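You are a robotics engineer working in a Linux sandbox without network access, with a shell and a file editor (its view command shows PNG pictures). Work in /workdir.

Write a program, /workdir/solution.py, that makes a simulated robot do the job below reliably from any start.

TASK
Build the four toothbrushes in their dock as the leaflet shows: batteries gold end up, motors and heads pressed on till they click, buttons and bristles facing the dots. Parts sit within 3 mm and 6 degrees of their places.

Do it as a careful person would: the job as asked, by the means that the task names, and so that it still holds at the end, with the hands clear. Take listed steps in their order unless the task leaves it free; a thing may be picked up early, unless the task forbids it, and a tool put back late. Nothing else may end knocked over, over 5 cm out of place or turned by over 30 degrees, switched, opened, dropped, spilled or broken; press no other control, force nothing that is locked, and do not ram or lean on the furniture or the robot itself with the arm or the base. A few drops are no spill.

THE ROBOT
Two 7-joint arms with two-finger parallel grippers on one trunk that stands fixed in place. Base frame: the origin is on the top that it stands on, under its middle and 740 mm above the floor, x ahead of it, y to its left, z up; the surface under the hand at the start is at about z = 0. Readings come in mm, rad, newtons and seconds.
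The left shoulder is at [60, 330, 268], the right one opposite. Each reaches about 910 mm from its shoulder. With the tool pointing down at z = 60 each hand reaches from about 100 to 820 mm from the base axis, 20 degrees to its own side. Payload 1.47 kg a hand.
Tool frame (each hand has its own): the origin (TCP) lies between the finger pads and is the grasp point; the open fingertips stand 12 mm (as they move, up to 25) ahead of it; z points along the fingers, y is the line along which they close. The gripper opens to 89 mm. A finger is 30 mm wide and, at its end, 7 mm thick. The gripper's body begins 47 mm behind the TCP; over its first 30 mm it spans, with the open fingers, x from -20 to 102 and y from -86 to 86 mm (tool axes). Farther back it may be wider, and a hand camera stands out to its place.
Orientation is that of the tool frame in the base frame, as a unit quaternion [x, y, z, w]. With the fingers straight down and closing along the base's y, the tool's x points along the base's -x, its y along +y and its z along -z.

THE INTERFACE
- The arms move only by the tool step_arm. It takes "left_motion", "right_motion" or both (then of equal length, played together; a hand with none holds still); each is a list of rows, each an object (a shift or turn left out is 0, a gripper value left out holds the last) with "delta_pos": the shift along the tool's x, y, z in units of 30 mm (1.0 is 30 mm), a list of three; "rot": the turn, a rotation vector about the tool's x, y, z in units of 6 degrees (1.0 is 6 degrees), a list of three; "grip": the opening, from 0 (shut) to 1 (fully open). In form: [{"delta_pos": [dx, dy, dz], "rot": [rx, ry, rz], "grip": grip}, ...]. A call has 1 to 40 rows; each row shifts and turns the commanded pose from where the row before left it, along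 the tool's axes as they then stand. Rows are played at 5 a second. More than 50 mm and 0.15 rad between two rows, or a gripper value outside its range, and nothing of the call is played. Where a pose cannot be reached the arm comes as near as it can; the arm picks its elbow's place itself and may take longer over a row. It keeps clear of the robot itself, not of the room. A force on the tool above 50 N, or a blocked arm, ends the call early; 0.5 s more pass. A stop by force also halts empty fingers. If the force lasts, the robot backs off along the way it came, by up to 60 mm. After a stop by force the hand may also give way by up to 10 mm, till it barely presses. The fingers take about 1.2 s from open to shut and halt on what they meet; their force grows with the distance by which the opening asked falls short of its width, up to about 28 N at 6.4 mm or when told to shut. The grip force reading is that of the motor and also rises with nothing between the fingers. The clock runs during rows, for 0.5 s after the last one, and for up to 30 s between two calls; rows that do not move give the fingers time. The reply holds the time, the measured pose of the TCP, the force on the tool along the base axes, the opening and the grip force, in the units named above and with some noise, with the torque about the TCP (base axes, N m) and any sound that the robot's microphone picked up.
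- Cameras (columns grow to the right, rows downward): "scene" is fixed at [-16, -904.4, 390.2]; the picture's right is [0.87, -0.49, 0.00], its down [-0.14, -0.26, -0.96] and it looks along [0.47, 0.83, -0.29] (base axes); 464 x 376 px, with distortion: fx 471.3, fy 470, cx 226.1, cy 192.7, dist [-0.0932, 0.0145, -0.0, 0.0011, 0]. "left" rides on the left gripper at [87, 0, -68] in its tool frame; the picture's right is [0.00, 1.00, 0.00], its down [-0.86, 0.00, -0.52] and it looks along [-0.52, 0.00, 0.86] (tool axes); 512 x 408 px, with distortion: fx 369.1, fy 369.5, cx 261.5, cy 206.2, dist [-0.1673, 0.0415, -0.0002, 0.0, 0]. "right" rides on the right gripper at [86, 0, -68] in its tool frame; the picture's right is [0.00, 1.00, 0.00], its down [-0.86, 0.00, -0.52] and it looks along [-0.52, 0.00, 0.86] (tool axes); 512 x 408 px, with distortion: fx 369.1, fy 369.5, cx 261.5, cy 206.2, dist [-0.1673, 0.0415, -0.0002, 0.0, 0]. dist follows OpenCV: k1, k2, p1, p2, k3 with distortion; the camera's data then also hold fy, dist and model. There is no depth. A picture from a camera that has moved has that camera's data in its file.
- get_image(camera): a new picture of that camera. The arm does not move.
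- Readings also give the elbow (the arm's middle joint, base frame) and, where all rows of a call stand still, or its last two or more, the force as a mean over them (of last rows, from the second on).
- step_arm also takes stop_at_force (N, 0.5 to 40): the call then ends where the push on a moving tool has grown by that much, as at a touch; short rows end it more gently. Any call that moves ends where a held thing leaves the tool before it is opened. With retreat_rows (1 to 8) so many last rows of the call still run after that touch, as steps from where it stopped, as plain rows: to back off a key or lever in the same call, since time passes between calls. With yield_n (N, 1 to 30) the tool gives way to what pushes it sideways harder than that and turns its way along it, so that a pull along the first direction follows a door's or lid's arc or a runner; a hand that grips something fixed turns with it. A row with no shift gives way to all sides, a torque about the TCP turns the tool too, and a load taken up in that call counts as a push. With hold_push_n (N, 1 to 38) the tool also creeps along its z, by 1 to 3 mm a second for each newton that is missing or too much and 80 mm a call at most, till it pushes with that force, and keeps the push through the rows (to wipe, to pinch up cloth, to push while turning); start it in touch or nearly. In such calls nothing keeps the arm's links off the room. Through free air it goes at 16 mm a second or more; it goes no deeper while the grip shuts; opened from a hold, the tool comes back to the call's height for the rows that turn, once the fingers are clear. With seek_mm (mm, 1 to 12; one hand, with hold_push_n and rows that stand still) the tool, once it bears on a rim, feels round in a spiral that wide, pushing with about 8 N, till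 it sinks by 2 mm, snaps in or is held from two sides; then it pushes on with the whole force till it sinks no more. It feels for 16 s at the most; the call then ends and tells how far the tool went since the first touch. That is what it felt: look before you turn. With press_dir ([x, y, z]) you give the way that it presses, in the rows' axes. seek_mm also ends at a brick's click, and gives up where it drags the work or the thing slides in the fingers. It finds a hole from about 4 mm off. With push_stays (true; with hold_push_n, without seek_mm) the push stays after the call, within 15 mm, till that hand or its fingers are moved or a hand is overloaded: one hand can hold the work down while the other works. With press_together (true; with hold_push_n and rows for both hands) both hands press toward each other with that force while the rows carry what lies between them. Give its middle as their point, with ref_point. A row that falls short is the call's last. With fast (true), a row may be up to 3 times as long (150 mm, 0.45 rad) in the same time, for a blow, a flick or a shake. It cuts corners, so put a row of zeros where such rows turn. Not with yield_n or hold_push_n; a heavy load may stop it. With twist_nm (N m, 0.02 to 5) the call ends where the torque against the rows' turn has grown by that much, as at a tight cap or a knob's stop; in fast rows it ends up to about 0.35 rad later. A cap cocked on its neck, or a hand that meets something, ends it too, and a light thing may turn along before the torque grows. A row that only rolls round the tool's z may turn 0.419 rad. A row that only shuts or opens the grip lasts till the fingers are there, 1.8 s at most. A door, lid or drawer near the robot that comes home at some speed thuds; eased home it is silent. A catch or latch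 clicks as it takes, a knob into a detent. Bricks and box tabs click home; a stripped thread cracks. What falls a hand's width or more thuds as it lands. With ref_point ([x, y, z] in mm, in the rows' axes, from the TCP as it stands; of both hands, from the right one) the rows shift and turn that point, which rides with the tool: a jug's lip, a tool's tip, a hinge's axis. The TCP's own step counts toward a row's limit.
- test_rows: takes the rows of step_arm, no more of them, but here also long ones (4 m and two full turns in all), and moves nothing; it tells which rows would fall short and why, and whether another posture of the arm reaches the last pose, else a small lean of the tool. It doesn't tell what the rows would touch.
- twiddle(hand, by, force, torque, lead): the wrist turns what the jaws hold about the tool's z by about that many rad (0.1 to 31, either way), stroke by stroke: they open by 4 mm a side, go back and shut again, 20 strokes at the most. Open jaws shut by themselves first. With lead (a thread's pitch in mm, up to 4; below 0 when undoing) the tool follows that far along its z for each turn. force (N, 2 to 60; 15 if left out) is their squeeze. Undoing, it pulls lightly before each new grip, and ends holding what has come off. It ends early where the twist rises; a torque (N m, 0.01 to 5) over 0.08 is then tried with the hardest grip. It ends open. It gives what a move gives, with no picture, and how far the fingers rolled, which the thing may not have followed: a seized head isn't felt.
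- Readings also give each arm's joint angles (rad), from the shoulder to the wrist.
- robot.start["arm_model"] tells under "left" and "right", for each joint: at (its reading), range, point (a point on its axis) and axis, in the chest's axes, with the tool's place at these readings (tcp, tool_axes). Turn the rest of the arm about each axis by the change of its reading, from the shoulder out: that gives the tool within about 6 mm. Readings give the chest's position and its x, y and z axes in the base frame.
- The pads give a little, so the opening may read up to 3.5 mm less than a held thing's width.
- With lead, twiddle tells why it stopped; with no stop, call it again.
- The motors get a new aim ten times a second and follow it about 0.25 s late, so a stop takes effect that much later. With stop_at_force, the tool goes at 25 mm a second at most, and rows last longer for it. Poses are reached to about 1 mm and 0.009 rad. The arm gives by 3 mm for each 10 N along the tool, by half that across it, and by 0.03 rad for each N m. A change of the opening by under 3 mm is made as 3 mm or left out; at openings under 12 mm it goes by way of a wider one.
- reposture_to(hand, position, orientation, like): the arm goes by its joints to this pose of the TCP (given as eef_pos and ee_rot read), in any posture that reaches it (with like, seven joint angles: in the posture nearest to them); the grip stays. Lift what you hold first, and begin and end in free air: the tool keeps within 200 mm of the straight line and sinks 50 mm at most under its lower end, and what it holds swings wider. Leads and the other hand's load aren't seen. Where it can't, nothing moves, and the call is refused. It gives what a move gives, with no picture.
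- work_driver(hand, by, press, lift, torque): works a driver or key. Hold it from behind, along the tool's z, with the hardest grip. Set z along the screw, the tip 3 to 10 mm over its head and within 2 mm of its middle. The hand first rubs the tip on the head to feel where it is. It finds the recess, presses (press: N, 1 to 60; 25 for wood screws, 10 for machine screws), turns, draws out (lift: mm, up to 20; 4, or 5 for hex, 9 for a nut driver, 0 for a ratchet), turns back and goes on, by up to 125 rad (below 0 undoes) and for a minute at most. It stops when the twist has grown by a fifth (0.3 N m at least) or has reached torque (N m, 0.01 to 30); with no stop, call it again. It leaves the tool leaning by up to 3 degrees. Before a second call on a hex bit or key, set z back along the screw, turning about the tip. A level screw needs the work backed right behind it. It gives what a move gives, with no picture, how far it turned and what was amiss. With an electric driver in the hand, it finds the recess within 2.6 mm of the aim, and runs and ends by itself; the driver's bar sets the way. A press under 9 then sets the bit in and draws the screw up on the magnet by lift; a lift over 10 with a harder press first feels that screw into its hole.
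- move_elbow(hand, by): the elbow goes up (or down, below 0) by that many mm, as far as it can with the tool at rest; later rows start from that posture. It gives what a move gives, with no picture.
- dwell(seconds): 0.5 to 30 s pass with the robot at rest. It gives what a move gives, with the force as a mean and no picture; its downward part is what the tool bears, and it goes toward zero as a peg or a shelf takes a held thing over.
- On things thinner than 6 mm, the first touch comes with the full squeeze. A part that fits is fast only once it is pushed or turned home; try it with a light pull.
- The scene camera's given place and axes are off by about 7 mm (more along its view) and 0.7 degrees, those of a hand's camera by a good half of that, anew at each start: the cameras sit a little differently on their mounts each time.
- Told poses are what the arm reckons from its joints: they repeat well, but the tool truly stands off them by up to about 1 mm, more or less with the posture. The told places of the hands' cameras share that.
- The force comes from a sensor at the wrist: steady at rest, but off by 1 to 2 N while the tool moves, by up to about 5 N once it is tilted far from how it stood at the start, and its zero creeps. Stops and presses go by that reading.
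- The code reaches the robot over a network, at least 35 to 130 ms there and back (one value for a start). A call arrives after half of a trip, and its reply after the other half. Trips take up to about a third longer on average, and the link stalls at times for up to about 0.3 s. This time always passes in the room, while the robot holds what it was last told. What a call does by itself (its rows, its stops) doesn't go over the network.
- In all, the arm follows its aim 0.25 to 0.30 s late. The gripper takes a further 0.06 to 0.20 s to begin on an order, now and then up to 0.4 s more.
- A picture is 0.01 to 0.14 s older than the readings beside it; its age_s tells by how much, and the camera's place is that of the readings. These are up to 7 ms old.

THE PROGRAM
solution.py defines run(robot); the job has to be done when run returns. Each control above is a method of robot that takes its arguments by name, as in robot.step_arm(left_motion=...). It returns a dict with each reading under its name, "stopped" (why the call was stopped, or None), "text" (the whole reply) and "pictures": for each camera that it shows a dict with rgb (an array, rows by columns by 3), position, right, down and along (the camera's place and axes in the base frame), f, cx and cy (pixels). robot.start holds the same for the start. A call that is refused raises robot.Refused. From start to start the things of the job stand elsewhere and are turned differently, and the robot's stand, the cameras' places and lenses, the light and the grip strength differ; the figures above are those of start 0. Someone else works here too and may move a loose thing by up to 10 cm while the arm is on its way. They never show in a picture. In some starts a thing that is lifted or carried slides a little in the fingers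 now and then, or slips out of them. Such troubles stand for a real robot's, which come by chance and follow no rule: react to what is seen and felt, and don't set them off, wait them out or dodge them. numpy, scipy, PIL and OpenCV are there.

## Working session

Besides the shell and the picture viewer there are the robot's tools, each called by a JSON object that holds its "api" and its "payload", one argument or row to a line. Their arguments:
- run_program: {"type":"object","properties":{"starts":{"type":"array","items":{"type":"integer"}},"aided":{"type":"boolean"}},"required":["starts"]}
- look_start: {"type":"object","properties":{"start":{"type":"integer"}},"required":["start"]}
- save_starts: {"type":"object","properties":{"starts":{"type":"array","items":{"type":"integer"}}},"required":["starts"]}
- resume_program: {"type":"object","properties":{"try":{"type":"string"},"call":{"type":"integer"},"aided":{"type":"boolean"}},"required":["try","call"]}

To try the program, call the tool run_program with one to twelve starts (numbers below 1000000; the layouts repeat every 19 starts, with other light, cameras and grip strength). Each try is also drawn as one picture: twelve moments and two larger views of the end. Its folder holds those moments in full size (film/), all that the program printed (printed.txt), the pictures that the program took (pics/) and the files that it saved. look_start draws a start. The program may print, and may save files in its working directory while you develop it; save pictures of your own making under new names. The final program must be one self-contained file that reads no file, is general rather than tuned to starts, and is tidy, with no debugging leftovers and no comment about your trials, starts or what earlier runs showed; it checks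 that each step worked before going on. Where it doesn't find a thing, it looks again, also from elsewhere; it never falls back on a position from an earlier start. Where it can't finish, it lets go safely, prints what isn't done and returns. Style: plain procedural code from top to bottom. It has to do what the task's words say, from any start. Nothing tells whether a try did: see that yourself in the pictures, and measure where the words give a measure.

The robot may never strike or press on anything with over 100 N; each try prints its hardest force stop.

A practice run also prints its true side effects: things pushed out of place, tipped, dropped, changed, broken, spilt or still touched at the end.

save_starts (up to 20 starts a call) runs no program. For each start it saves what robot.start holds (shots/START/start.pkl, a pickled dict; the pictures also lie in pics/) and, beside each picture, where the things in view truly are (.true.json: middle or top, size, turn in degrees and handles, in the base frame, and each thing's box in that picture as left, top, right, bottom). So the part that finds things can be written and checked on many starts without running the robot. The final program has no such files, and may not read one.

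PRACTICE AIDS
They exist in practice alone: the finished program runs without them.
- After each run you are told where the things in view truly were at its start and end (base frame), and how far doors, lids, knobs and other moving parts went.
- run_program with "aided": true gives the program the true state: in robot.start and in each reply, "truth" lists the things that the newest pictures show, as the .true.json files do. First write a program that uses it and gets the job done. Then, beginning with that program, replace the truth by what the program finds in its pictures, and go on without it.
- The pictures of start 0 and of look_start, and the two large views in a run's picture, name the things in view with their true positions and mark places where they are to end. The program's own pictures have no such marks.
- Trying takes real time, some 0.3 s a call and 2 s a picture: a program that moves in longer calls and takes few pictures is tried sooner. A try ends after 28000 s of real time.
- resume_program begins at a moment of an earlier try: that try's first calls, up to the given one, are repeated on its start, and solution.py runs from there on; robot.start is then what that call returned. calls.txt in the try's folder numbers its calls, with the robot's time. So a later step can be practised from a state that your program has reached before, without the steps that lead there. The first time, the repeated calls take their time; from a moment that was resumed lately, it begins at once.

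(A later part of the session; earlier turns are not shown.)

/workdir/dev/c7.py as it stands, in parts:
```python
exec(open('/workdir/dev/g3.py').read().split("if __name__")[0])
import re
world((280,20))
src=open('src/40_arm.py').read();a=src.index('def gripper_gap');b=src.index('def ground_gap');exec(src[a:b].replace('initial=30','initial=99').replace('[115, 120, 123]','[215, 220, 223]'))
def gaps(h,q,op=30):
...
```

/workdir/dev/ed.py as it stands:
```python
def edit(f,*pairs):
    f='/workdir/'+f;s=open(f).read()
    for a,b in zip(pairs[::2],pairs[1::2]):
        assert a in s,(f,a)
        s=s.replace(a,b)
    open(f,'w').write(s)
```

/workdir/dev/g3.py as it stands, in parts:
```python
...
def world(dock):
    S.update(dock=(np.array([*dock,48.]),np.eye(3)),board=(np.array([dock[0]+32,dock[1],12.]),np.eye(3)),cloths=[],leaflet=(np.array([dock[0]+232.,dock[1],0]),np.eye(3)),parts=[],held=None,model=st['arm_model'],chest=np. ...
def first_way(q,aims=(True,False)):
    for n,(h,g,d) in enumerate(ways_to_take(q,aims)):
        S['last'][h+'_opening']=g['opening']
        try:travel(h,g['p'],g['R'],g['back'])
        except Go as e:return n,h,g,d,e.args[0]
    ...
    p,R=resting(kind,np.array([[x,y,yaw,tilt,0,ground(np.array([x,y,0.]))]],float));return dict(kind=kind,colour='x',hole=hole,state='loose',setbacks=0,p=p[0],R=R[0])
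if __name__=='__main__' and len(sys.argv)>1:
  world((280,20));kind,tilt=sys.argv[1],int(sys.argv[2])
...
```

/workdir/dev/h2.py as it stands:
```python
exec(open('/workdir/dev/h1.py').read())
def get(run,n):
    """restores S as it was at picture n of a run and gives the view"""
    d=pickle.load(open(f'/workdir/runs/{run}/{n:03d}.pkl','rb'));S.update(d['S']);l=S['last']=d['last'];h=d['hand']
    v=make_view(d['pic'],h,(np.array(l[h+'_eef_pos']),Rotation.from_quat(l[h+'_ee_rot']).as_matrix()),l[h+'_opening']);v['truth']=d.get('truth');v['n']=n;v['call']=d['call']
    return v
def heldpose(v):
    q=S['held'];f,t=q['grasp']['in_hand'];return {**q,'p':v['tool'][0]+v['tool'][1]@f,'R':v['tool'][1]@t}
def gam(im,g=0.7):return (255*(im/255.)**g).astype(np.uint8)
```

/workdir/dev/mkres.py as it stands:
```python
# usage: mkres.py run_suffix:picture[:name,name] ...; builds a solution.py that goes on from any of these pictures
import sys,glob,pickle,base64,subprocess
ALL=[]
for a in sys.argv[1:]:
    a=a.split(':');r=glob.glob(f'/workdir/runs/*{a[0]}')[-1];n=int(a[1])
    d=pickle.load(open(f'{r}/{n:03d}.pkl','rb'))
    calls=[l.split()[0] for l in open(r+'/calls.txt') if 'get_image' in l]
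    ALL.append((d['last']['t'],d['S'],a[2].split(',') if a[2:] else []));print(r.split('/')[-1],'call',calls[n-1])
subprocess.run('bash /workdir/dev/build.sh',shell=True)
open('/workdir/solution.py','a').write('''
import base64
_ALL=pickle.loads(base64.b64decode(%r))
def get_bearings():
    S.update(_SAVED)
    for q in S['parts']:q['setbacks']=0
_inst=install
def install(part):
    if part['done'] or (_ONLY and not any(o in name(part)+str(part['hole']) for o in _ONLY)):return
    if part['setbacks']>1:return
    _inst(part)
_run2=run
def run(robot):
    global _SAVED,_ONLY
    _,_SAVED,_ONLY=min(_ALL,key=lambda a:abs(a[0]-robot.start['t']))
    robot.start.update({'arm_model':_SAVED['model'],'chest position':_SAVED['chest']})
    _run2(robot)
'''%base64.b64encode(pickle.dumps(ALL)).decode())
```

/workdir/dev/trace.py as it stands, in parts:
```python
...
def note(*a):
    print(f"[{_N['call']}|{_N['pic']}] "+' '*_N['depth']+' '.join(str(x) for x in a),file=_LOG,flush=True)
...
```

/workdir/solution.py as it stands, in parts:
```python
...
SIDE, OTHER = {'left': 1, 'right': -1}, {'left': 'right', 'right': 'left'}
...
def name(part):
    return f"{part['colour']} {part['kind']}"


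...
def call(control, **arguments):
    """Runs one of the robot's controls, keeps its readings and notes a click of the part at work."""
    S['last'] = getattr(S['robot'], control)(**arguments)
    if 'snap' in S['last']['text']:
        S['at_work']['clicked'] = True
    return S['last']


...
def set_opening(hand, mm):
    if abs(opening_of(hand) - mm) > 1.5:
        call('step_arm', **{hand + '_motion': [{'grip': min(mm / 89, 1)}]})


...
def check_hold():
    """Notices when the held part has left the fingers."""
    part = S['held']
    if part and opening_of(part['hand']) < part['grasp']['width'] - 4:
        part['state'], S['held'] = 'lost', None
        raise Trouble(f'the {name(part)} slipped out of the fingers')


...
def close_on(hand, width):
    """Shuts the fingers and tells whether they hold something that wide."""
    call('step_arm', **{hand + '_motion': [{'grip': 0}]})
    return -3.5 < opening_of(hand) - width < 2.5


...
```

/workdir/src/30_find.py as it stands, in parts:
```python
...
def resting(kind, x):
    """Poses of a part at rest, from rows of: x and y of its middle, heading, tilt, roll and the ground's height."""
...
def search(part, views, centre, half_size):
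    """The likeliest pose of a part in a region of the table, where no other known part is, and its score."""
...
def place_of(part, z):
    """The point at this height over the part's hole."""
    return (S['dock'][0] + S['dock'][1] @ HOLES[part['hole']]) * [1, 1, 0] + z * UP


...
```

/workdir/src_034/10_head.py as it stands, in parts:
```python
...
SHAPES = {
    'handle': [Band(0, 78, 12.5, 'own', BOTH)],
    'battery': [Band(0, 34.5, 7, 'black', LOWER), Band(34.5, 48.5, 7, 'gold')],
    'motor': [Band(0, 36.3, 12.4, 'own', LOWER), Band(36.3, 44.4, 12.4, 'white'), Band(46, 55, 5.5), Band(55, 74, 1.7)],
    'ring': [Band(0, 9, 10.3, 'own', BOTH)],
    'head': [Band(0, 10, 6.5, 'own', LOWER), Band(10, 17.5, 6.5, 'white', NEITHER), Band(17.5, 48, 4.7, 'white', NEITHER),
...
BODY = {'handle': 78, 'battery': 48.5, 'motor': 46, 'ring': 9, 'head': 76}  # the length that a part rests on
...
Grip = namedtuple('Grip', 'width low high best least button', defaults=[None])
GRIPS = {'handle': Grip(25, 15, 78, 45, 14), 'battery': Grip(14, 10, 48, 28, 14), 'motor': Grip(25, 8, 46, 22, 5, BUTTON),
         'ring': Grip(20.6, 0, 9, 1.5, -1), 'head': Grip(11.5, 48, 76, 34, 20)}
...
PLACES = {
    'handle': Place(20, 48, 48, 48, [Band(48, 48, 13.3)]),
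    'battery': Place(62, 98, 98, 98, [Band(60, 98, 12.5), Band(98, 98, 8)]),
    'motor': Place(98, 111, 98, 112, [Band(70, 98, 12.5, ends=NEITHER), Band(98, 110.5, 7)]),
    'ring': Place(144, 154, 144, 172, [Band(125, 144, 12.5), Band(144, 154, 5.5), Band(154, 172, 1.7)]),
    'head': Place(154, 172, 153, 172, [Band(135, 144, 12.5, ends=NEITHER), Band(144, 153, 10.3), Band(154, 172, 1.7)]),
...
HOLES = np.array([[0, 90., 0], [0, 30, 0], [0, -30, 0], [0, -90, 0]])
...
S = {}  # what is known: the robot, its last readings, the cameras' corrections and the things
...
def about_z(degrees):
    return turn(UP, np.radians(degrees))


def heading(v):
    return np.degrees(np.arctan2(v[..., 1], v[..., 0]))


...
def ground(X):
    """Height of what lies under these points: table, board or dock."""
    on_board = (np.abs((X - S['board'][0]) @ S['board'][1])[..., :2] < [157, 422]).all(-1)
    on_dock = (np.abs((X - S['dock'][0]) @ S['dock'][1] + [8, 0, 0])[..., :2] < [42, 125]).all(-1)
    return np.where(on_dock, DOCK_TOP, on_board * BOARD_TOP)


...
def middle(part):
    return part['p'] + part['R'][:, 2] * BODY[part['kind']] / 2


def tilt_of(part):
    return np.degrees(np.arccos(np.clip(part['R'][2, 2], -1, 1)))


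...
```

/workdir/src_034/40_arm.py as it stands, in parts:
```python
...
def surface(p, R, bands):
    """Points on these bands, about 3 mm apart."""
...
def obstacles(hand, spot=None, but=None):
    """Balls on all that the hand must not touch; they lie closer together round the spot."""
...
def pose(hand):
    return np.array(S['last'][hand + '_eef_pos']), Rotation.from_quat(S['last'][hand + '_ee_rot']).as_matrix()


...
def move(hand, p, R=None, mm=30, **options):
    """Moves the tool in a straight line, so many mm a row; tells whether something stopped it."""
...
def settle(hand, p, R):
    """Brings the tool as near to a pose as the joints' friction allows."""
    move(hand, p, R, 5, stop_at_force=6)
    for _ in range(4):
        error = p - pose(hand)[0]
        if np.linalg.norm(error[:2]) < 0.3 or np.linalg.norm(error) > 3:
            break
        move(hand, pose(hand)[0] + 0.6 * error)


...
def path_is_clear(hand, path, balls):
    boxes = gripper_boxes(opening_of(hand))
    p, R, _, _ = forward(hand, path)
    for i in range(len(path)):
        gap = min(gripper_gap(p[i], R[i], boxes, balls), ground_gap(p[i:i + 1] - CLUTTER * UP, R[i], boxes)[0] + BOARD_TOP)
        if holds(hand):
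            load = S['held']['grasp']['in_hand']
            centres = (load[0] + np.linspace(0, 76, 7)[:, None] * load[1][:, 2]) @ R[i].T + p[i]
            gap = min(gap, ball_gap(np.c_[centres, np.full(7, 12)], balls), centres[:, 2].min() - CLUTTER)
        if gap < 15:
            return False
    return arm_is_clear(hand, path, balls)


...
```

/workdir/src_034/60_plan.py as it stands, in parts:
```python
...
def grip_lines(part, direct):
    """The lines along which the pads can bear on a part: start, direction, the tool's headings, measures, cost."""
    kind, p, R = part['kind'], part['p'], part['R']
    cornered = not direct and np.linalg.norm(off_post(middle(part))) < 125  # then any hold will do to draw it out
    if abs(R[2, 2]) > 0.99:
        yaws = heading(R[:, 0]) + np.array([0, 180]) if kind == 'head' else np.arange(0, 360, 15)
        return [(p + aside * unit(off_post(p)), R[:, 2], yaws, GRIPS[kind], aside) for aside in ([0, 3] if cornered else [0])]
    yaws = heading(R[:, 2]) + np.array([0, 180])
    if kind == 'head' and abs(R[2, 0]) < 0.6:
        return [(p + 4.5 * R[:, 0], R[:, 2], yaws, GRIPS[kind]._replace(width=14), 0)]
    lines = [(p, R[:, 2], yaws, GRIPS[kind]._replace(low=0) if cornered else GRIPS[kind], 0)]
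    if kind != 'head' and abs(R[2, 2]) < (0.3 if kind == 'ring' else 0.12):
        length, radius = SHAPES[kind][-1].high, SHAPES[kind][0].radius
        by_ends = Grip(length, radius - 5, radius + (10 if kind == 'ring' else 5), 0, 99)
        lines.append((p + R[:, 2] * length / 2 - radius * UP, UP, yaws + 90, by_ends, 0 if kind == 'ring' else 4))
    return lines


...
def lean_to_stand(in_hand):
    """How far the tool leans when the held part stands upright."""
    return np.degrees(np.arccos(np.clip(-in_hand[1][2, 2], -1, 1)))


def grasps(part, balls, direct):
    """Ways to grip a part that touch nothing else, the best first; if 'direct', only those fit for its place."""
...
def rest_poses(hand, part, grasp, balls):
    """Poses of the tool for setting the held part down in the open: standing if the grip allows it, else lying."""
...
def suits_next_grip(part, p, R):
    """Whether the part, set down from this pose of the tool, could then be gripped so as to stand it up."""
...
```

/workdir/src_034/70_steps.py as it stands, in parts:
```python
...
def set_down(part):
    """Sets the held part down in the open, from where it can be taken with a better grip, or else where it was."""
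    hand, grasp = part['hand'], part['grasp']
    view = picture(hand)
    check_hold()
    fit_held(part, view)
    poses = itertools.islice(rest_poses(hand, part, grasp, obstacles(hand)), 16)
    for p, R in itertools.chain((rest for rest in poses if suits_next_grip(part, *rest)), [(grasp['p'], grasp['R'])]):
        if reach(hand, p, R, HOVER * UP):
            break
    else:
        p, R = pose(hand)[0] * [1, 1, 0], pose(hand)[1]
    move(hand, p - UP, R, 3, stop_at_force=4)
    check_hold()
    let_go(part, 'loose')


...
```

View /workdir/v/a.png

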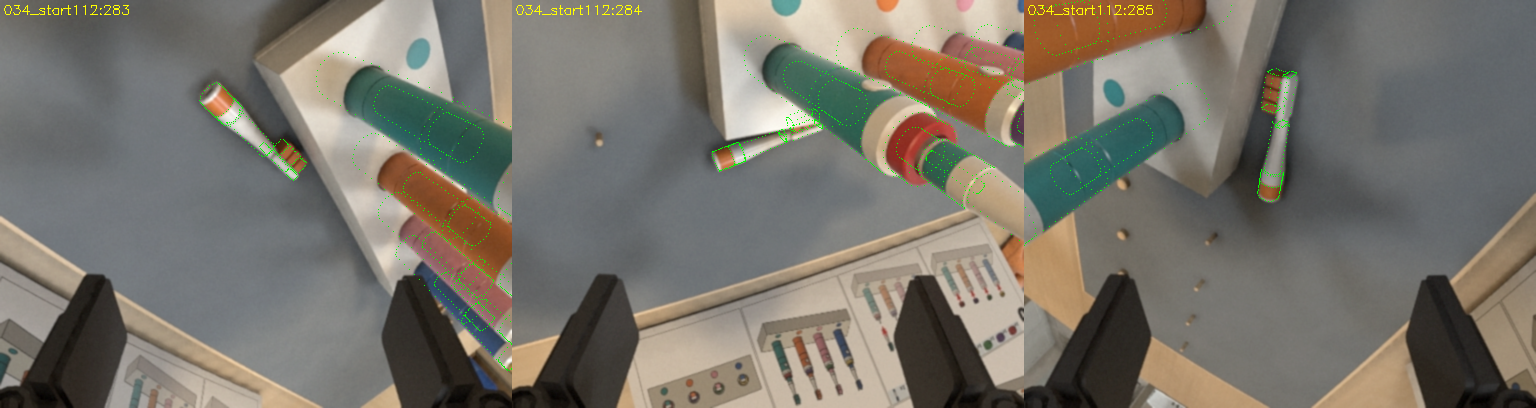

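```bash
cd /workdir; export OMP_NUM_THREADS=1 OPENBLAS_NUM_THREADS=1
python3 - <<'E'
exec(open('dev/ed.py').read())
edit('src/60_plan.py',
"""    if kind == 'head' and abs(R[2, 0]) < 0.6:
        return [(p + 4.5 * R[:, 0], R[:, 2], yaws, GRIPS[kind]._replace(width=14), 0)]
    lines = [(p, R[:, 2], yaws, GRIPS[kind]._replace(low=0) if cornered else GRIPS[kind], 0)]
    if kind != 'head' and abs(R[2, 2]) < (0.3 if kind == 'ring' else 0.12):
        length, radius = SHAPES[kind][-1].high, SHAPES[kind][0].radius
""",
"""    lines = [(p, R[:, 2], yaws, GRIPS[kind]._replace(low=0) if cornered and kind != 'head' else GRIPS[kind], 0)]
    if kind == 'head':
        if abs(R[2, 0]) < 0.6:  # on its side, it is gripped across the bristles
            lines = [(p + 4.5 * R[:, 0], R[:, 2], yaws, GRIPS[kind]._replace(width=14), 0)]
        lines.append((p, R[:, 2], yaws, Grip(13, 0, 17, 0, 99), 3))
    if abs(R[2, 2]) < (0.3 if kind == 'ring' else 0.12):
        length, radius = max(BODY[kind], SHAPES[kind][-1].high), SHAPES[kind][0].radius
""")
E
cat > dev/g5.py <<'E'
# regrip chains for dropped parts round a filled dock: g5.py kind n seed
exec(open('/workdir/dev/g3.py').read().split("if __name__")[0])
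KINDS=list(SHAPES)
def fill(kind):
    S['parts']=[]
    for hole in range(4):
        for k in KINDS:
            if KINDS.index(k)<KINDS.index(kind) or (k==kind and hole in(0,2)):
                q=dict(kind=k,colour='x',hole=hole,state='docked',setbacks=0);q.update(p=place_of(q,PLACES[k].seat),R=about_z(180));S['parts'].append(q)
def chain(q):
    out=[]
    for i in range(4):
        w=first_way(q)
        if w is None:return out+['NONE']
        n,h,g,d,_=w
        out.append(f"{h[0]}{'D' if d else 'r'}{lean_to_stand(g['in_hand']):.0f}w{g['width']:.0f}")
        if d:return out
        q.update(state='held',grasp=g,hand=h)
        poses=list(itertools.islice(rest_poses(h,q,g,obstacles(h)),16))
        r=next((r for r in poses if suits_next_grip(q,*r)),None)
        if r is None:out.append('(unsuited %d)'%len(poses));r=poses[0] if poses else (g['p'],g['R'])
        p,R=r[0]+r[1]@g['in_hand'][0],r[1]@g['in_hand'][1]
        x=middle({**q,'p':p,'R':R});t=tilt_of({'R':R})
        t=0 if t<20 else 180 if t>160 else 90
        if q['kind']=='ring':t=0
        roll=0 if t!=90 else np.degrees(np.arctan2(R[2,1],-R[2,0]))
        p,R=resting(q['kind'],np.array([[x[0],x[1],heading(R[:,2 if t==90 else 0]),t,np.round(roll/90)*90,ground(x)]]))
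        q.update(p=p[0],R=R[0],state='loose')
    return out+['LOOP']
if __name__=='__main__':
    kind=sys.argv[1];rng=np.random.default_rng(int(sys.argv[3]));world((310,0));bad=0;N=int(sys.argv[2]);t0=time.time()
    for i in range(N):
        while 1:
            fill(kind)
            x,y,yaw,roll=310+rng.uniform(-110,100),rng.uniform(-190,190),rng.uniform(0,360),90*rng.integers(4)*(kind=='head')
            t=90 if kind!='ring' or rng.random()<0.2 else 0
            p,R=resting(kind,np.array([[x,y,yaw,t,roll,ground(np.array([x,y,0.]))]]));q=dict(kind=kind,colour='x',hole=1,state='loose',setbacks=0,p=p[0],R=R[0])
            X=surface(q['p'],q['R'],SHAPES[kind]);G=ground(X)
            if G.max()>ground(middle(q)) or (G<G.max()).mean()>0.3:continue
            if G.max()==48 and ((np.linalg.norm(X[:,None,:2]-(HOLES+S['dock'][0])[:,:2],axis=2)).min()<12.5 or rng.random()<0.6):continue
            break
        S['parts'].append(q);c=chain(q)
        if 'D' not in c[-1] or any('uns' in a for a in c) or len(sys.argv)>4:print('%.0f %.0f z%.0f yaw %.0f tilt %d roll %d'%(x-310,y,G.max(),yaw,t,roll),*c,flush=True)
        bad+='D' not in c[-1]
    print(kind,'bad',bad,'of',N,'%.0fs'%(time.time()-t0))
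E
(timeout 550 python3 dev/g5.py head 25 1 v > /tmp/a.txt 2>&1 & timeout 550 python3 dev/g5.py head 25 2 v > /tmp/b.txt 2>&1; wait); cat /tmp/a.txt /tmp/b.txt
```

```text
-3 171 z12 yaw 52 tilt 90 roll 270 lr45w14 lD0w12
-67 -90 z12 yaw 270 tilt 90 roll 90 rr90w76 rr60w14 rD0w12
-76 179 z12 yaw 186 tilt 90 roll 90 lr45w14 lD0w12
83 -175 z12 yaw 190 tilt 90 roll 270 rr60w14 rD0w12
-97 54 z12 yaw 307 tilt 90 roll 90 lr97w14 lr60w14 lD0w12
62 70 z12 yaw 283 tilt 90 roll 270 lr90w76 lr60w14 lD0w12
70 137 z12 yaw 316 tilt 90 roll 90 lr60w14 lD0w12
-52 -187 z12 yaw 232 tilt 90 roll 90 rr90w14 rr60w14 rD0w12
41 128 z12 yaw 101 tilt 90 roll 90 lr60w14 lD0w12
14 -181 z12 yaw 242 tilt 90 roll 90 rr60w14 rD0w12
83 124 z12 yaw 319 tilt 90 roll 0 lr60w12 lD0w12
65 -166 z12 yaw 297 tilt 90 roll 90 rr60w14 rD0w12
-27 -188 z12 yaw 94 tilt 90 roll 180 rr105w12 rr60w12 rD0w12
-88 51 z12 yaw 137 tilt 90 roll 90 lr97w14 lr60w14 lD0w12
-95 -92 z12 yaw 275 tilt 90 roll 0 rr60w12 rD0w12
94 104 z12 yaw 285 tilt 90 roll 180 lr60w12 lD0w12
-5 -161 z12 yaw 176 tilt 90 roll 180 rr30w12 rD0w12
-65 -140 z12 yaw 182 tilt 90 roll 90 rr60w14 rD0w12
-79 177 z12 yaw 145 tilt 90 roll 180 lr97w12 lr60w12 lD0w12
68 -143 z12 yaw 264 tilt 90 roll 90 rr60w14 rD0w12
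-71 -41 z12 yaw 83 tilt 90 roll 0 rr90w76 rr60w12 rD0w12
-28 180 z12 yaw 225 tilt 90 roll 270 lr60w14 lD0w12
88 -114 z12 yaw 356 tilt 90 roll 90 rr60w14 rD0w12
-6 179 z12 yaw 103 tilt 90 roll 180 lr45w12 lD0w12
-46 190 z12 yaw 94 tilt 90 roll 0 lr52w12 lD0w12
head bad 0 of 25 80s
-98 -86 z12 yaw 237 tilt 90 roll 90 rr90w14 rr60w14 rD0w12
-78 -26 z12 yaw 241 tilt 90 roll 180 rr90w12 rr60w12 rD0w12
84 -11 z12 yaw 250 tilt 90 roll 90 rr97w14 rr60w14 rD0w12
-87 -150 z12 yaw 73 tilt 90 roll 90 rr97w14 rr60w14 rD0w12
64 -1 z12 yaw 249 tilt 90 roll 180 rr97w13 rr60w12 rD0w12
-102 77 z12 yaw 164 tilt 90 roll 90 lr60w14 lD0w12
-86 -182 z12 yaw 300 tilt 90 roll 90 rr90w13 rr60w14 rD0w12
-4 166 z12 yaw 270 tilt 90 roll 0 lr105w12 lr60w12 lD0w12
-48 162 z12 yaw 282 tilt 90 roll 0 lr97w12 lr60w12 lD0w12
-87 -168 z12 yaw 353 tilt 90 roll 270 rr60w14 rD0w12
-0 -187 z12 yaw 53 tilt 90 roll 90 rr90w13 rr60w14 rD0w12
-50 156 z12 yaw 346 tilt 90 roll 180 lr90w13 lr60w12 lD0w12
-98 -111 z12 yaw 203 tilt 90 roll 270 rr90w14 rr60w14 rD0w12
-97 -120 z12 yaw 164 tilt 90 roll 270 rr60w14 rD0w12
30 153 z12 yaw 312 tilt 90 roll 0 lr105w13 lr60w12 lD0w12
-99 181 z12 yaw 221 tilt 90 roll 270 lr60w14 lD0w12
-92 -93 z12 yaw 223 tilt 90 roll 0 rr97w12 rr60w12 rD0w12
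17 178 z12 yaw 16 tilt 90 roll 270 lr60w14 lD0w12
75 23 z12 yaw 257 tilt 90 roll 180 lr97w13 lr60w12 lD0w12
-109 155 z12 yaw 242 tilt 90 roll 90 lr60w14 lD0w12
-85 178 z12 yaw 340 tilt 90 roll 180 lr90w12 lr60w12 lD0w12
-92 -11 z12 yaw 212 tilt 90 roll 180 rr60w12 rD0w12
27 172 z12 yaw 55 tilt 90 roll 90 lr60w14 lD0w12
-1 67 z48 yaw 178 tilt 90 roll 180 lr45w12 lD0w12
75 -148 z12 yaw 70 tilt 90 roll 270 rr60w14 rD0w12
head bad 0 of 25 113s
```

```bash
cd /workdir; export OMP_NUM_THREADS=1 OPENBLAS_NUM_THREADS=1
( (timeout 280 python3 dev/g5.py ring 60 1; timeout 280 python3 dev/g5.py battery 50 1) > /tmp/a.txt 2>&1 & (timeout 280 python3 dev/g5.py motor 50 2; timeout 280 python3 dev/g5.py handle 50 2) > /tmp/b.txt 2>&1; wait); cat /tmp/a.txt /tmp/b.txt
```

```text
51 -110 z12 yaw 299 tilt 0 roll 0 NONE
7 -0 z48 yaw 153 tilt 0 roll 0 NONE
-8 -47 z48 yaw 224 tilt 90 roll 0 NONE
ring bad 3 of 60 75s
23 -45 z48 yaw 261 tilt 90 roll 0 NONE
47 -22 z12 yaw 75 tilt 90 roll 0 NONE
battery bad 2 of 50 160s
motor bad 0 of 50 116s
handle bad 0 of 50 65s
```

```bash
cd /workdir; export OMP_NUM_THREADS=1 OPENBLAS_NUM_THREADS=1
cat > dev/g6.py <<'E'
exec(open('/workdir/dev/g5.py').read().split("if __name__")[0])
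world((310,0))
CASES=[('ring',51,-110,299,0),('ring',7,0,153,0),('ring',-8,-47,224,90),('battery',23,-45,261,90),('battery',47,-22,75,90),('ring',46,0,0,0),('ring',46,30,0,0),('ring',-62,30,0,0),('ring',-25,30,0,0),('ring',-20,0,0,0),('battery',41.5,-22,90,90),('battery',-57.5,-22,90,90),('battery',-21,-22,90,90),('battery',0,0,0,90),('motor',47,0,90,90),('motor',-63,0,90,90),('motor',-26,0,90,90),('motor',0,0,0,90),('head',41,0,90,90),('head',-57,0,90,90),('head',-20,0,90,90),('head',0,0,0,90)]
for kind,x,y,yaw,t in CASES:
    fill(kind);x+=310
    p,R=resting(kind,np.array([[x,y,yaw,t,0,ground(np.array([x,y,0.]))]],float));q=dict(kind=kind,colour='x',hole=1,state='loose',setbacks=int(sys.argv[1]),p=p[0],R=R[0])
    S['parts'].append(q);n=len(grasps(q,obstacles('left',middle(q)),False))
    print(kind,x-310,y,yaw,t,n,*chain(q),flush=True)
E
python3 dev/g6.py 0
```

```text
Traceback (most recent call last):
  File "/workdir/dev/g6.py", line 1, in <module>
    exec(open('/workdir/dev/g5.py').read().split("if __name__")[0])
    ~~~~^^^^^^^^^^^^^^^^^^^^^^^^^^^^^^^^^^^^^^^^^^^^^^^^^^^^^^^^^^^
  File "<string>", line 2
    exec(open('/workdir/dev/g3.py').read().split("
                                                 ^
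SyntaxError: unterminated string literal (detected at line 2)
```

```bash
cd /workdir; export OMP_NUM_THREADS=1 OPENBLAS_NUM_THREADS=1
sed -i "1s/.*/exec(open('\/workdir\/dev\/g5.py').read().split('\\\\nif __name__')[0])/" dev/g6.py; head -1 dev/g6.py; python3 dev/g6.py 0
```

```text
exec(open('/workdir/dev/g5.py').read().split('\nif __name__')[0])
ring 51 -110 299 0 1 NONE
ring 7 0 153 0 0 NONE
ring -8 -47 224 90 0 NONE
battery 23 -45 261 90 2 rr90w14 rD37w14
battery 47 -22 75 90 0 NONE
ring 46 0 0 0 0 NONE
ring 46 30 0 0 0 NONE
ring -62 30 0 0 1 lr0w21 lD0w21
ring -25 30 0 0 9 lD30w21
ring -20 0 0 0 0 NONE
battery 41.5 -22 90 90 1 rr90w48 rD37w14
battery -57.5 -22 90 90 1 rr90w48 rD37w14
battery -21 -22 90 90 18 rr90w48 rD37w14
battery 0 0 0 90 13 rr90w48 rD37w14
motor 47 0 90 90 12 rr90w74 rD52w25
motor -63 0 90 90 10 rr90w74 rD52w25
motor -26 0 90 90 13 rr90w74 rD52w25
motor 0 0 0 90 4 rr60w25 rD0w25
head 41 0 90 90 1 rr90w76 rr60w12 rD0w12
head -57 0 90 90 2 rr90w76 rr60w12 rD0w12
head -20 0 90 90 7 rr90w76 rr60w12 rD0w12
head 0 0 0 90 10 rr60w12 rD0w12
```

```bash
cd /workdir; for r in runs/01[4-9]* runs/02[01]* runs/024* runs/034*; do [ -f $r/log.txt ] && python3 - $r <<'E'
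import sys,re
L=open(sys.argv[1]+'/log.txt').read().split('\n');seen=-9
for i,l in enumerate(L):
    m=re.search(r'TROUBLE install the (\w+ \w+) slipped',l)
    if m:
        pk=[x for x in L[:i] if 'refine '+m[1] in x];nx=[x for x in L[i:] if 'refine '+m[1] in x]
        f=lambda x:re.search(r'mid (\[.*?\]) tilt (\d+)',x).groups() if x and 'mid' in x else None
        dk=[x for x in L if 'calibrate' in x]
        print(sys.argv[1][5:],m[1],f(pk[-1]) if pk else None,'->',f(nx[0]) if nx else None,'dock',re.findall(r'\[[^\[]*48\. *\]',dk[-1])[-1] if dk else '')
E
done
```

```text
016_start42 pink handle ('[477.8  56.5  51. ]', '0') -> ('[ 352.8 -134.7   59.5]', '89') dock [ 329.2 -128.7   48. ]
016_start42 pink motor ('[ 456.5 -577.2   12.5]', '84') -> None dock [ 329.2 -128.7   48. ]
016_start49 orange handle ('[449.2 249.9  50.9]', '0') -> ('[447.7 249.8  50.9]', '0') dock [279.5 -29.6  48. ]
021_start58 teal handle ('[343.9 302.7  50.9]', '0') -> ('[354.9 324.   24.3]', '90') dock [330.1  69.4  48. ]
021_start58 yellow ring ('[ 196.1 -278.8    3.6]', '8') -> ('[ 439.4 -151.    16.4]', '0') dock [330.1  69.4  48. ]
021_start58 blue head ('[ 362.7 -244.4   50.1]', '0') -> ('[373.  134.7  43.9]', '46') dock [330.1  69.4  48. ]
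021_start58 blue head ('[373.1 134.5  44. ]', '46') -> ('[375.5 140.5  43.7]', '47') dock [330.1  69.4  48. ]
021_start62 gold battery ('[393.4 160.1  36.3]', '0') -> None dock [280.3  19.7  48. ]
021_start63 gold battery ('[179.4 232.    6.7]', '90') -> None dock [329.4  20.   48. ]
021_start63 orange motor ('[ 441.5 -140.2   23.6]', '89') -> ('[ 482.8 -202.1   23.8]', '90') dock [329.4  20.   48. ]
021_start71 blue motor ('[ 499.5 -315.    22.9]', '89') -> ('[ 459.9 -271.3   23.1]', '88') dock [330.1 -31.1  48. ]
021_start71 blue motor ('[ 442.6 -151.6   23.3]', '89') -> ('[429.5 -30.4  23.4]', '89') dock [330.1 -31.1  48. ]
024_start81 teal handle ('[325.8 432.8  51. ]', '0') -> ('[339.7 415.8  51. ]', '0') dock [280.1  19.5  48. ]
024_start86 blue motor ('[ 451.7 -178.5   22.9]', '89') -> ('[ 451.9 -180.8   23.2]', '90') dock [279.7 -79.4  48. ]
034_start103 gold battery ('[316.4 344.5  36.2]', '0') -> ('[236.8 181.   36.3]', '0') dock [330.3 -30.8  48. ]
034_start103 purple ring ('[ 199.5 -151.3    9.3]', '50') -> ('[305.1 237.6  21.6]', '90') dock [330.3 -30.8  48. ]
034_start103 purple ring ('[305.1 237.7  21.5]', '92') -> ('[357.  146.6  16.5]', '0') dock [330.3 -30.8  48. ]
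034_start105 blue motor ('[ 452.2 -179.4   23.4]', '88') -> ('[ 471.2 -199.1   23. ]', '95') dock [280.2 -80.6  48. ]
034_start105 orange head ('[ 312.9 -456.6   50.1]', '0') -> ('[ 331.  -428.3   50.1]', '0') dock [280.2 -80.6  48. ]
034_start112 teal handle ('[434.9 378.4  50.9]', '0') -> ('[456.2 169.2  24.3]', '90') dock [329.5 -30.2  48. ]
034_start112 orange head ('[ 361.6 -404.3   50. ]', '0') -> ('[ 384.1 -116.5   16.8]', '90') dock [329.5 -30.2  48. ]
034_start113 blue handle ('[297.7 353.6  51. ]', '0') -> ('[316.5 246.4  51. ]', '0') dock [280.1  20.   48. ]
034_start113 orange handle ('[387.5 492.1  11.8]', '90') -> ('[392.7 535.8  11.4]', '90') dock [280.1  20.   48. ]
```

```bash
cd /workdir; export OMP_NUM_THREADS=1 OPENBLAS_NUM_THREADS=1; grep -nE "blue head" runs/021_start58/log.txt | cut -c1-210 | sed -n 1,60p
```

```text
9:[127|28]   bore_shows blue handle (view,view,view) (gold battery,blue motor,yellow ring,blue head) -> 0.97 
10:[127|28]   bore_shows blue handle (view,view,view) (gold battery,blue motor,yellow ring,blue head) -> 0.00 
97:[363|66]   find_parts (view,view,view,view) (gold battery,blue motor,yellow ring,blue head) -> None ba:37 mo:63 ri:45 he:38 ba:33 mo:61 ri:55 he:29 ba:43 mo:68 ri:58 he:29 ha:68 ba:27 mo:57 ri:70 he:34
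407:[1350|191]   find_parts (view,view,view,view) (yellow ring,blue head,green ring,pink head) -> None ri:69 he:38 ri:56 he:28 ri:60 he:33 ri:73 he:34
478:[1534|219] > install blue head
479:[1534|219]  > inspect blue head
480:[1543|222]   refine blue head (view,view,view) -> None score 0.41 mid [ 362.7 -244.5   50.1] tilt 0 head -179 T[-0.7  0.5 -0.1] tilt 0 yaw -90.0
481:[1549|223]   refine blue head (view) 1 -> None score 0.41 mid [ 362.7 -244.4   50.1] tilt 0 head -179 T[-0.7  0.4 -0.1] tilt 0 yaw -90.0
482:[1549|223]   shows blue head (view) -> 0.32 
484:[1553|223]  pick blue head -> True right in_hand [ 0.  0. 58.] axis [  0.    0.  -57.3] cost 0.3 R(yaw 0.6 pitch 0.0) op 11.6
485:[1553|223]  > insert blue head
488:[1556|223]   TROUBLE insert the blue head slipped out of the fingers
489:[1556|223]  TROUBLE install the blue head slipped out of the fingers
490:[1556|223] > recover blue head
492:[1560|224]   seated blue head [-0.1  0.3 -2.9] 0.19 [0.]
494:[1563|225]   seated blue head [0.  0.3 0.7] 0.24 [0.]
495:[1563|225]  is_seated blue head -> False  T[  44.6  -26.4 -149. ] tilt 46 yaw -36.0 OFF
499:[1609|237]   find_parts (view,view,view,view) (blue head,pink head,orange head,teal head) -> None he:34 he:29 he:34 he:33
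590:[1819|269] > install blue head
591:[1819|269]  > inspect blue head
592:[1835|272]   refine blue head (view,view,view) -> None score 0.39 mid [373.  134.7  43.9] tilt 46 head 161 T[ 0.7  0.2 -1. ] tilt 46 yaw -38.0
593:[1845|273]   refine blue head (view) 1 -> None score 0.39 mid [373.1 134.5  44. ] tilt 46 head 161 T[ 0.6  0.3 -1. ] tilt 46 yaw -38.0
594:[1845|273]   shows blue head (view) -> 0.40 
596:[1853|273]  pick blue head -> False left in_hand [-64.5   4.5  32.2] axis [56.9 -0.  -6.5] cost 4.2 R(yaw -19.3 pitch 37.5) op 14.8
597:[1853|273]  > set_down blue head
598:[1855|274]   fit_held blue head view -> None d [-0.  -0.2 -0. ] foot [-64.5   4.5  32.2] T[ 0.7 -0.5 -1.8] tilt 47 yaw -42.0 vs 46
601:[1856|274]   TROUBLE set_down the blue head slipped out of the fingers
602:[1856|274]  TROUBLE install the blue head slipped out of the fingers
603:[1856|274] > recover blue head
605:[1863|275]   seated blue head [-0.1 -0.8 -3. ] 0.33 [0.]
607:[1866|276]   seated blue head [ 0.   0.  -0.8] 0.22 [0.]
608:[1866|276]  is_seated blue head -> False  T[  47.7  -21.4 -150. ] tilt 46 yaw -35.0 OFF
612:[1912|289]   find_parts (view,view,view,view) (blue head) -> None he:30
613:[1912|289] > install blue head
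614:[1912|289]  > inspect blue head
615:[1931|292]   refine blue head (view,view,view) -> None score 0.36 mid [375.5 140.5  43.7] tilt 47 head 169 T[ 0.9 -0.5 -1.7] tilt 46 yaw -35.0
616:[1942|293]   refine blue head (view) 1 -> None score 0.36 mid [375.1 140.2  43.8] tilt 47 head 169 T[ 1.3 -0.2 -1.8] tilt 46 yaw -35.0
617:[1942|293]   shows blue head (view) -> 0.45 
619:[1946|293]  pick blue head -> False left in_hand [62.8 -4.5 38.3] axis [-55.9   0.  -12.7] cost 5.4 R(yaw 169.0 pitch -30.0) op 15.2
620:[1946|293]  > set_down blue head
621:[1948|294]   fit_held blue head view -> None d [-0.   0.4  0. ] foot [62.8 -4.5 38.3] T[ 0.9  0.1 -1.1] tilt 46 yaw -28.0 vs 48
623:[1955|294]   let_go blue head loose -> None [402.6 135.2  18. ] tilt 47.3
624:[1955|294]  > inspect blue head
625:[1971|297]   refine blue head (view,view,view) -> None score 0.42 mid [374.8 139.9  43.7] tilt 47 head 174 T[ 1.4  0.1 -1.8] tilt 46 yaw -31.0
626:[1982|298]   refine blue head (view) 1 -> None score 0.42 mid [374.5 139.6  43.8] tilt 47 head 174 T[ 1.7  0.4 -1.8] tilt 46 yaw -31.0
627:[1982|298]   shows blue head (view) -> 0.49 
629:[1986|298]  pick blue head -> False left in_hand [52.3 -4.5 43.8] axis [-53.6   0.  -20.3] cost 4.6 R(yaw 173.6 pitch -22.5) op 14.4
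630:[1986|298]  > set_down blue head
632:[1988|299]   fit_held blue head view -> None d [-0.   0.9 -0. ] foot [52.3 -4.5 43.8] T[ 2.  -1.6 -0.3] tilt 49 yaw -10.0 vs 47
634:[1995|299]   let_go blue head loose -> None [401.8 136.1  17.5] tilt 46.7
635:[1995|299]  > inspect blue head
636:[2011|302]   refine blue head (view,view,view) -> None score 0.39 mid [375.  138.5  43.7] tilt 46 head 174 T[ 1.3 -0.5 -0.7] tilt 46 yaw -8.0
637:[2022|303]   refine blue head (view) 1 -> None score 0.39 mid [374.6 138.2  43.8] tilt 46 head 174 T[ 1.6 -0.2 -0.7] tilt 46 yaw -8.0
638:[2022|303]   shows blue head (view) -> 0.49 
640:[2030|303]  pick blue head -> False left in_hand [53.5 -4.5 44.8] axis [-53.1   0.  -21.4] cost 4.0 R(yaw 174.4 pitch -22.5) op 14.0
641:[2030|303]  > set_down blue head
642:[2032|304]   fit_held blue head view -> None d [-0.1  0.5 -0. ] foot [53.5 -4.5 44.8] T[ 1.9 -1.8 -0. ] tilt 48 yaw -3.0 vs 45
643:[2039|304]   let_go blue head loose -> None [401.7 135.7  16.6] tilt 45.5
644:[2039|304]  > inspect blue head
645:[2055|307]   refine blue head (view,view,view) -> None score 0.38 mid [375.3 137.4  43.8] tilt 45 head 174 T[ 0.9 -0.5 -0.8] tilt 46 yaw -6.0
```

```bash
cd /workdir; export OMP_NUM_THREADS=1 OPENBLAS_NUM_THREADS=1
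cat > /tmp/t.py <<'E'
exec(open('/workdir/dev/h2.py').read())
for n in (294,299,304):
    v=get('021_start58',n);q=S['held'];g=q['grasp'];h=q['hand']
    poses=list(itertools.islice(rest_poses(h,q,g,obstacles(h)),16))
    print(n,lean_to_stand(g['in_hand']),len(poses),[suits_next_grip(q,*r) for r in poses[:6]],[ (r[0],(r[1]@g['in_hand'][1])[:,2]) for r in poses[:2]])
E
python3 /tmp/t.py
```

```text
294 77.2349854223195 16 [False, True, True, True, True, False] [(array([473.79, 153.98,  41.94]), array([ 1.,  0., -0.])), (array([437.62, 181.14,  41.94]), array([-0.,  1., -0.]))]
299 69.2997498188869 16 [False, True, True, True, True, False] [(array([468.51, 153.98,  41.61]), array([ 1.,  0., -0.])), (array([437.63, 175.86,  41.61]), array([ 0.,  1., -0.]))]
304 68.04261107243963 16 [False, True, True, True, True, False] [(array([470.47, 153.98,  41.72]), array([ 1.,  0., -0.])), (array([437.63, 177.82,  41.72]), array([ 0.,  1., -0.]))]
```

```bash
cd /workdir; export OMP_NUM_THREADS=1 OPENBLAS_NUM_THREADS=1
python3 - <<'E'
exec(open('dev/ed.py').read())
edit('src/70_steps.py',
"""    poses = itertools.islice(rest_poses(hand, part, grasp, obstacles(hand)), 16)
    for p, R in itertools.chain((rest for rest in poses if suits_next_grip(part, *rest)), [(grasp['p'], grasp['R'])]):
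""",
"""    poses = list(itertools.islice(rest_poses(hand, part, grasp, obstacles(hand)), 16))
    for p, R in itertools.chain((rest for rest in poses if suits_next_grip(part, *rest)), poses, [(grasp['p'], grasp['R'])]):
""")
edit('src/40_arm.py',
"""    move(hand, p, R, 5, stop_at_force=6)
    for _ in range(4):
""",
"""    for _ in range(2):
        if move(hand, p, R, 5, stop_at_force=6) or np.linalg.norm(p - pose(hand)[0]) < 3:
            break
    for _ in range(4):
""",
"""        if gap < 15:
            return False
""",
"""        if gap < 15 or p[i, 0] < -150:  # nothing is known of the room behind the robot
            return False
""")
E
python3 dev/mkres.py "034_start112:272:orange head"
```

```text
built
034_start112 call 1856
```

{"api": "resume_program", "payload": {
  "try": "034_start112",
  "call": 1856,
  "aided": true
}}

```text
start 112: the program ran to its end; ended at 3219 s after 616 calls; force stops 0; side effects: none; picture: runs/035_start112/film.png
truly, at the start (base frame, mm): blue brush handle middle [371.0, 229.0, 51.0], turned 141.0 degrees; toothbrush battery middle [175.0, -97.0, 7.0], turned 90.0 degrees; yellow name ring middle [250.0, -322.0, 17.0], turned 127.0 degrees; pink brush handle middle [495.0, 118.0, 51.0], turned 60.0 degrees; toothbrush battery middle [298.0, 160.0, 37.0], turned 143.0 degrees; green name ring middle [212.0, -420.0, 17.0], turned -90.0 degrees; orange brush handle middle [500.0, 227.0, 51.0], turned 141.0 degrees; toothbrush battery middle [317.0, 284.0, 37.0], turned -90.0 degrees; purple name ring middle [230.0, -279.0, 17.0], turned -172.0 degrees; teal brush handle middle [435.0, 378.0, 51.0], turned 128.0 degrees; red name ring middle [249.0, -103.0, 17.0], turned 143.0 degrees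; blue brush motor middle [459.0, -157.0, 24.0], turned 87.0 degrees; blue brush head middle [360.0, -344.0, 50.0], turned -90.0 degrees; pink brush motor middle [408.0, -437.0, 24.0], turned 28.0 degrees; pink brush head middle [360.0, -220.0, 50.0], turned -90.0 degrees; orange brush motor middle [470.0, -93.0, 24.0], turned 101.0 degrees
truly, at the end (base frame, mm): blue brush handle middle [330.0, 61.0, 59.0], turned 146.0 degrees; toothbrush battery middle [330.0, -119.0, 87.0], turned -171.0 degrees; pink brush handle middle [330.0, 0.0, 59.0], turned 59.0 degrees; toothbrush battery middle [330.0, 61.0, 87.0], turned 146.0 degrees; green name ring middle [326.0, 23.0, 53.0], turned -35.0 degrees; orange brush handle middle [330.0, -60.0, 59.0], turned 143.0 degrees; toothbrush battery middle [330.0, 1.0, 87.0], turned -91.0 degrees; purple name ring middle [230.0, -278.0, 17.0], turned 179.0 degrees; teal brush handle middle [330.0, -119.0, 59.0], turned -53.0 degrees; red name ring middle [399.0, -135.0, 17.0], turned -172.0 degrees; blue brush motor middle [448.0, 110.0, 24.0], turned 48.0 degrees; blue brush head middle [367.0, -335.0, 50.0], turned -83.0 degrees; pink brush motor middle [441.0, -286.0, 24.0], turned 174.0 degrees; pink brush head middle [328.0, 1.0, 149.0], turned -98.0 degrees; orange brush motor middle [330.0, -60.0, 135.0], turned -87.0 degrees; orange brush head middle [254.0, -141.0, 38.0], turned -52.0 degrees
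Setback: the orange head was not found
Setback: the orange head was not found
Not done: orange head of brush 3, teal head of brush 4
```

```bash
cd /workdir; export OMP_NUM_THREADS=1 OPENBLAS_NUM_THREADS=1
cat > dev/faults.py <<'E'


# ---- development: drops parts near the dock on purpose
_carry=carry_to_place
_F={}
def carry_to_place(part):
    if not _F:
        _F['rng']=np.random.default_rng(int(abs(S['robot'].start['left_eef_pos'][0])*1000))
        _F['todo']={(k,int(h)) for k,n in _DROPS for h in _F['rng'].permutation(4)[:n]}
    v=_carry(part);key=(part['kind'],part['hole'])
    if key in _F['todo']:
        _F['todo'].remove(key);h=part['hand'];r=_F['rng']
        move(h,pose(h)[0]+[r.uniform(-50,70),r.uniform(-30,30)+30*SIDE[h],25])
        note('FAULT drop',name(part),pose(h)[0]);set_opening(h,part['grasp']['width']+12);call('dwell',seconds=0.5);close_on(h,0);check_hold()
    return v
_DROPS=[('handle',1),('battery',1),('motor',1),('ring',2),('head',2)]
E
cat src/*.py dev/trace.py dev/faults.py > solution.py; python3 -m py_compile solution.py
```

```text
(no output)
```

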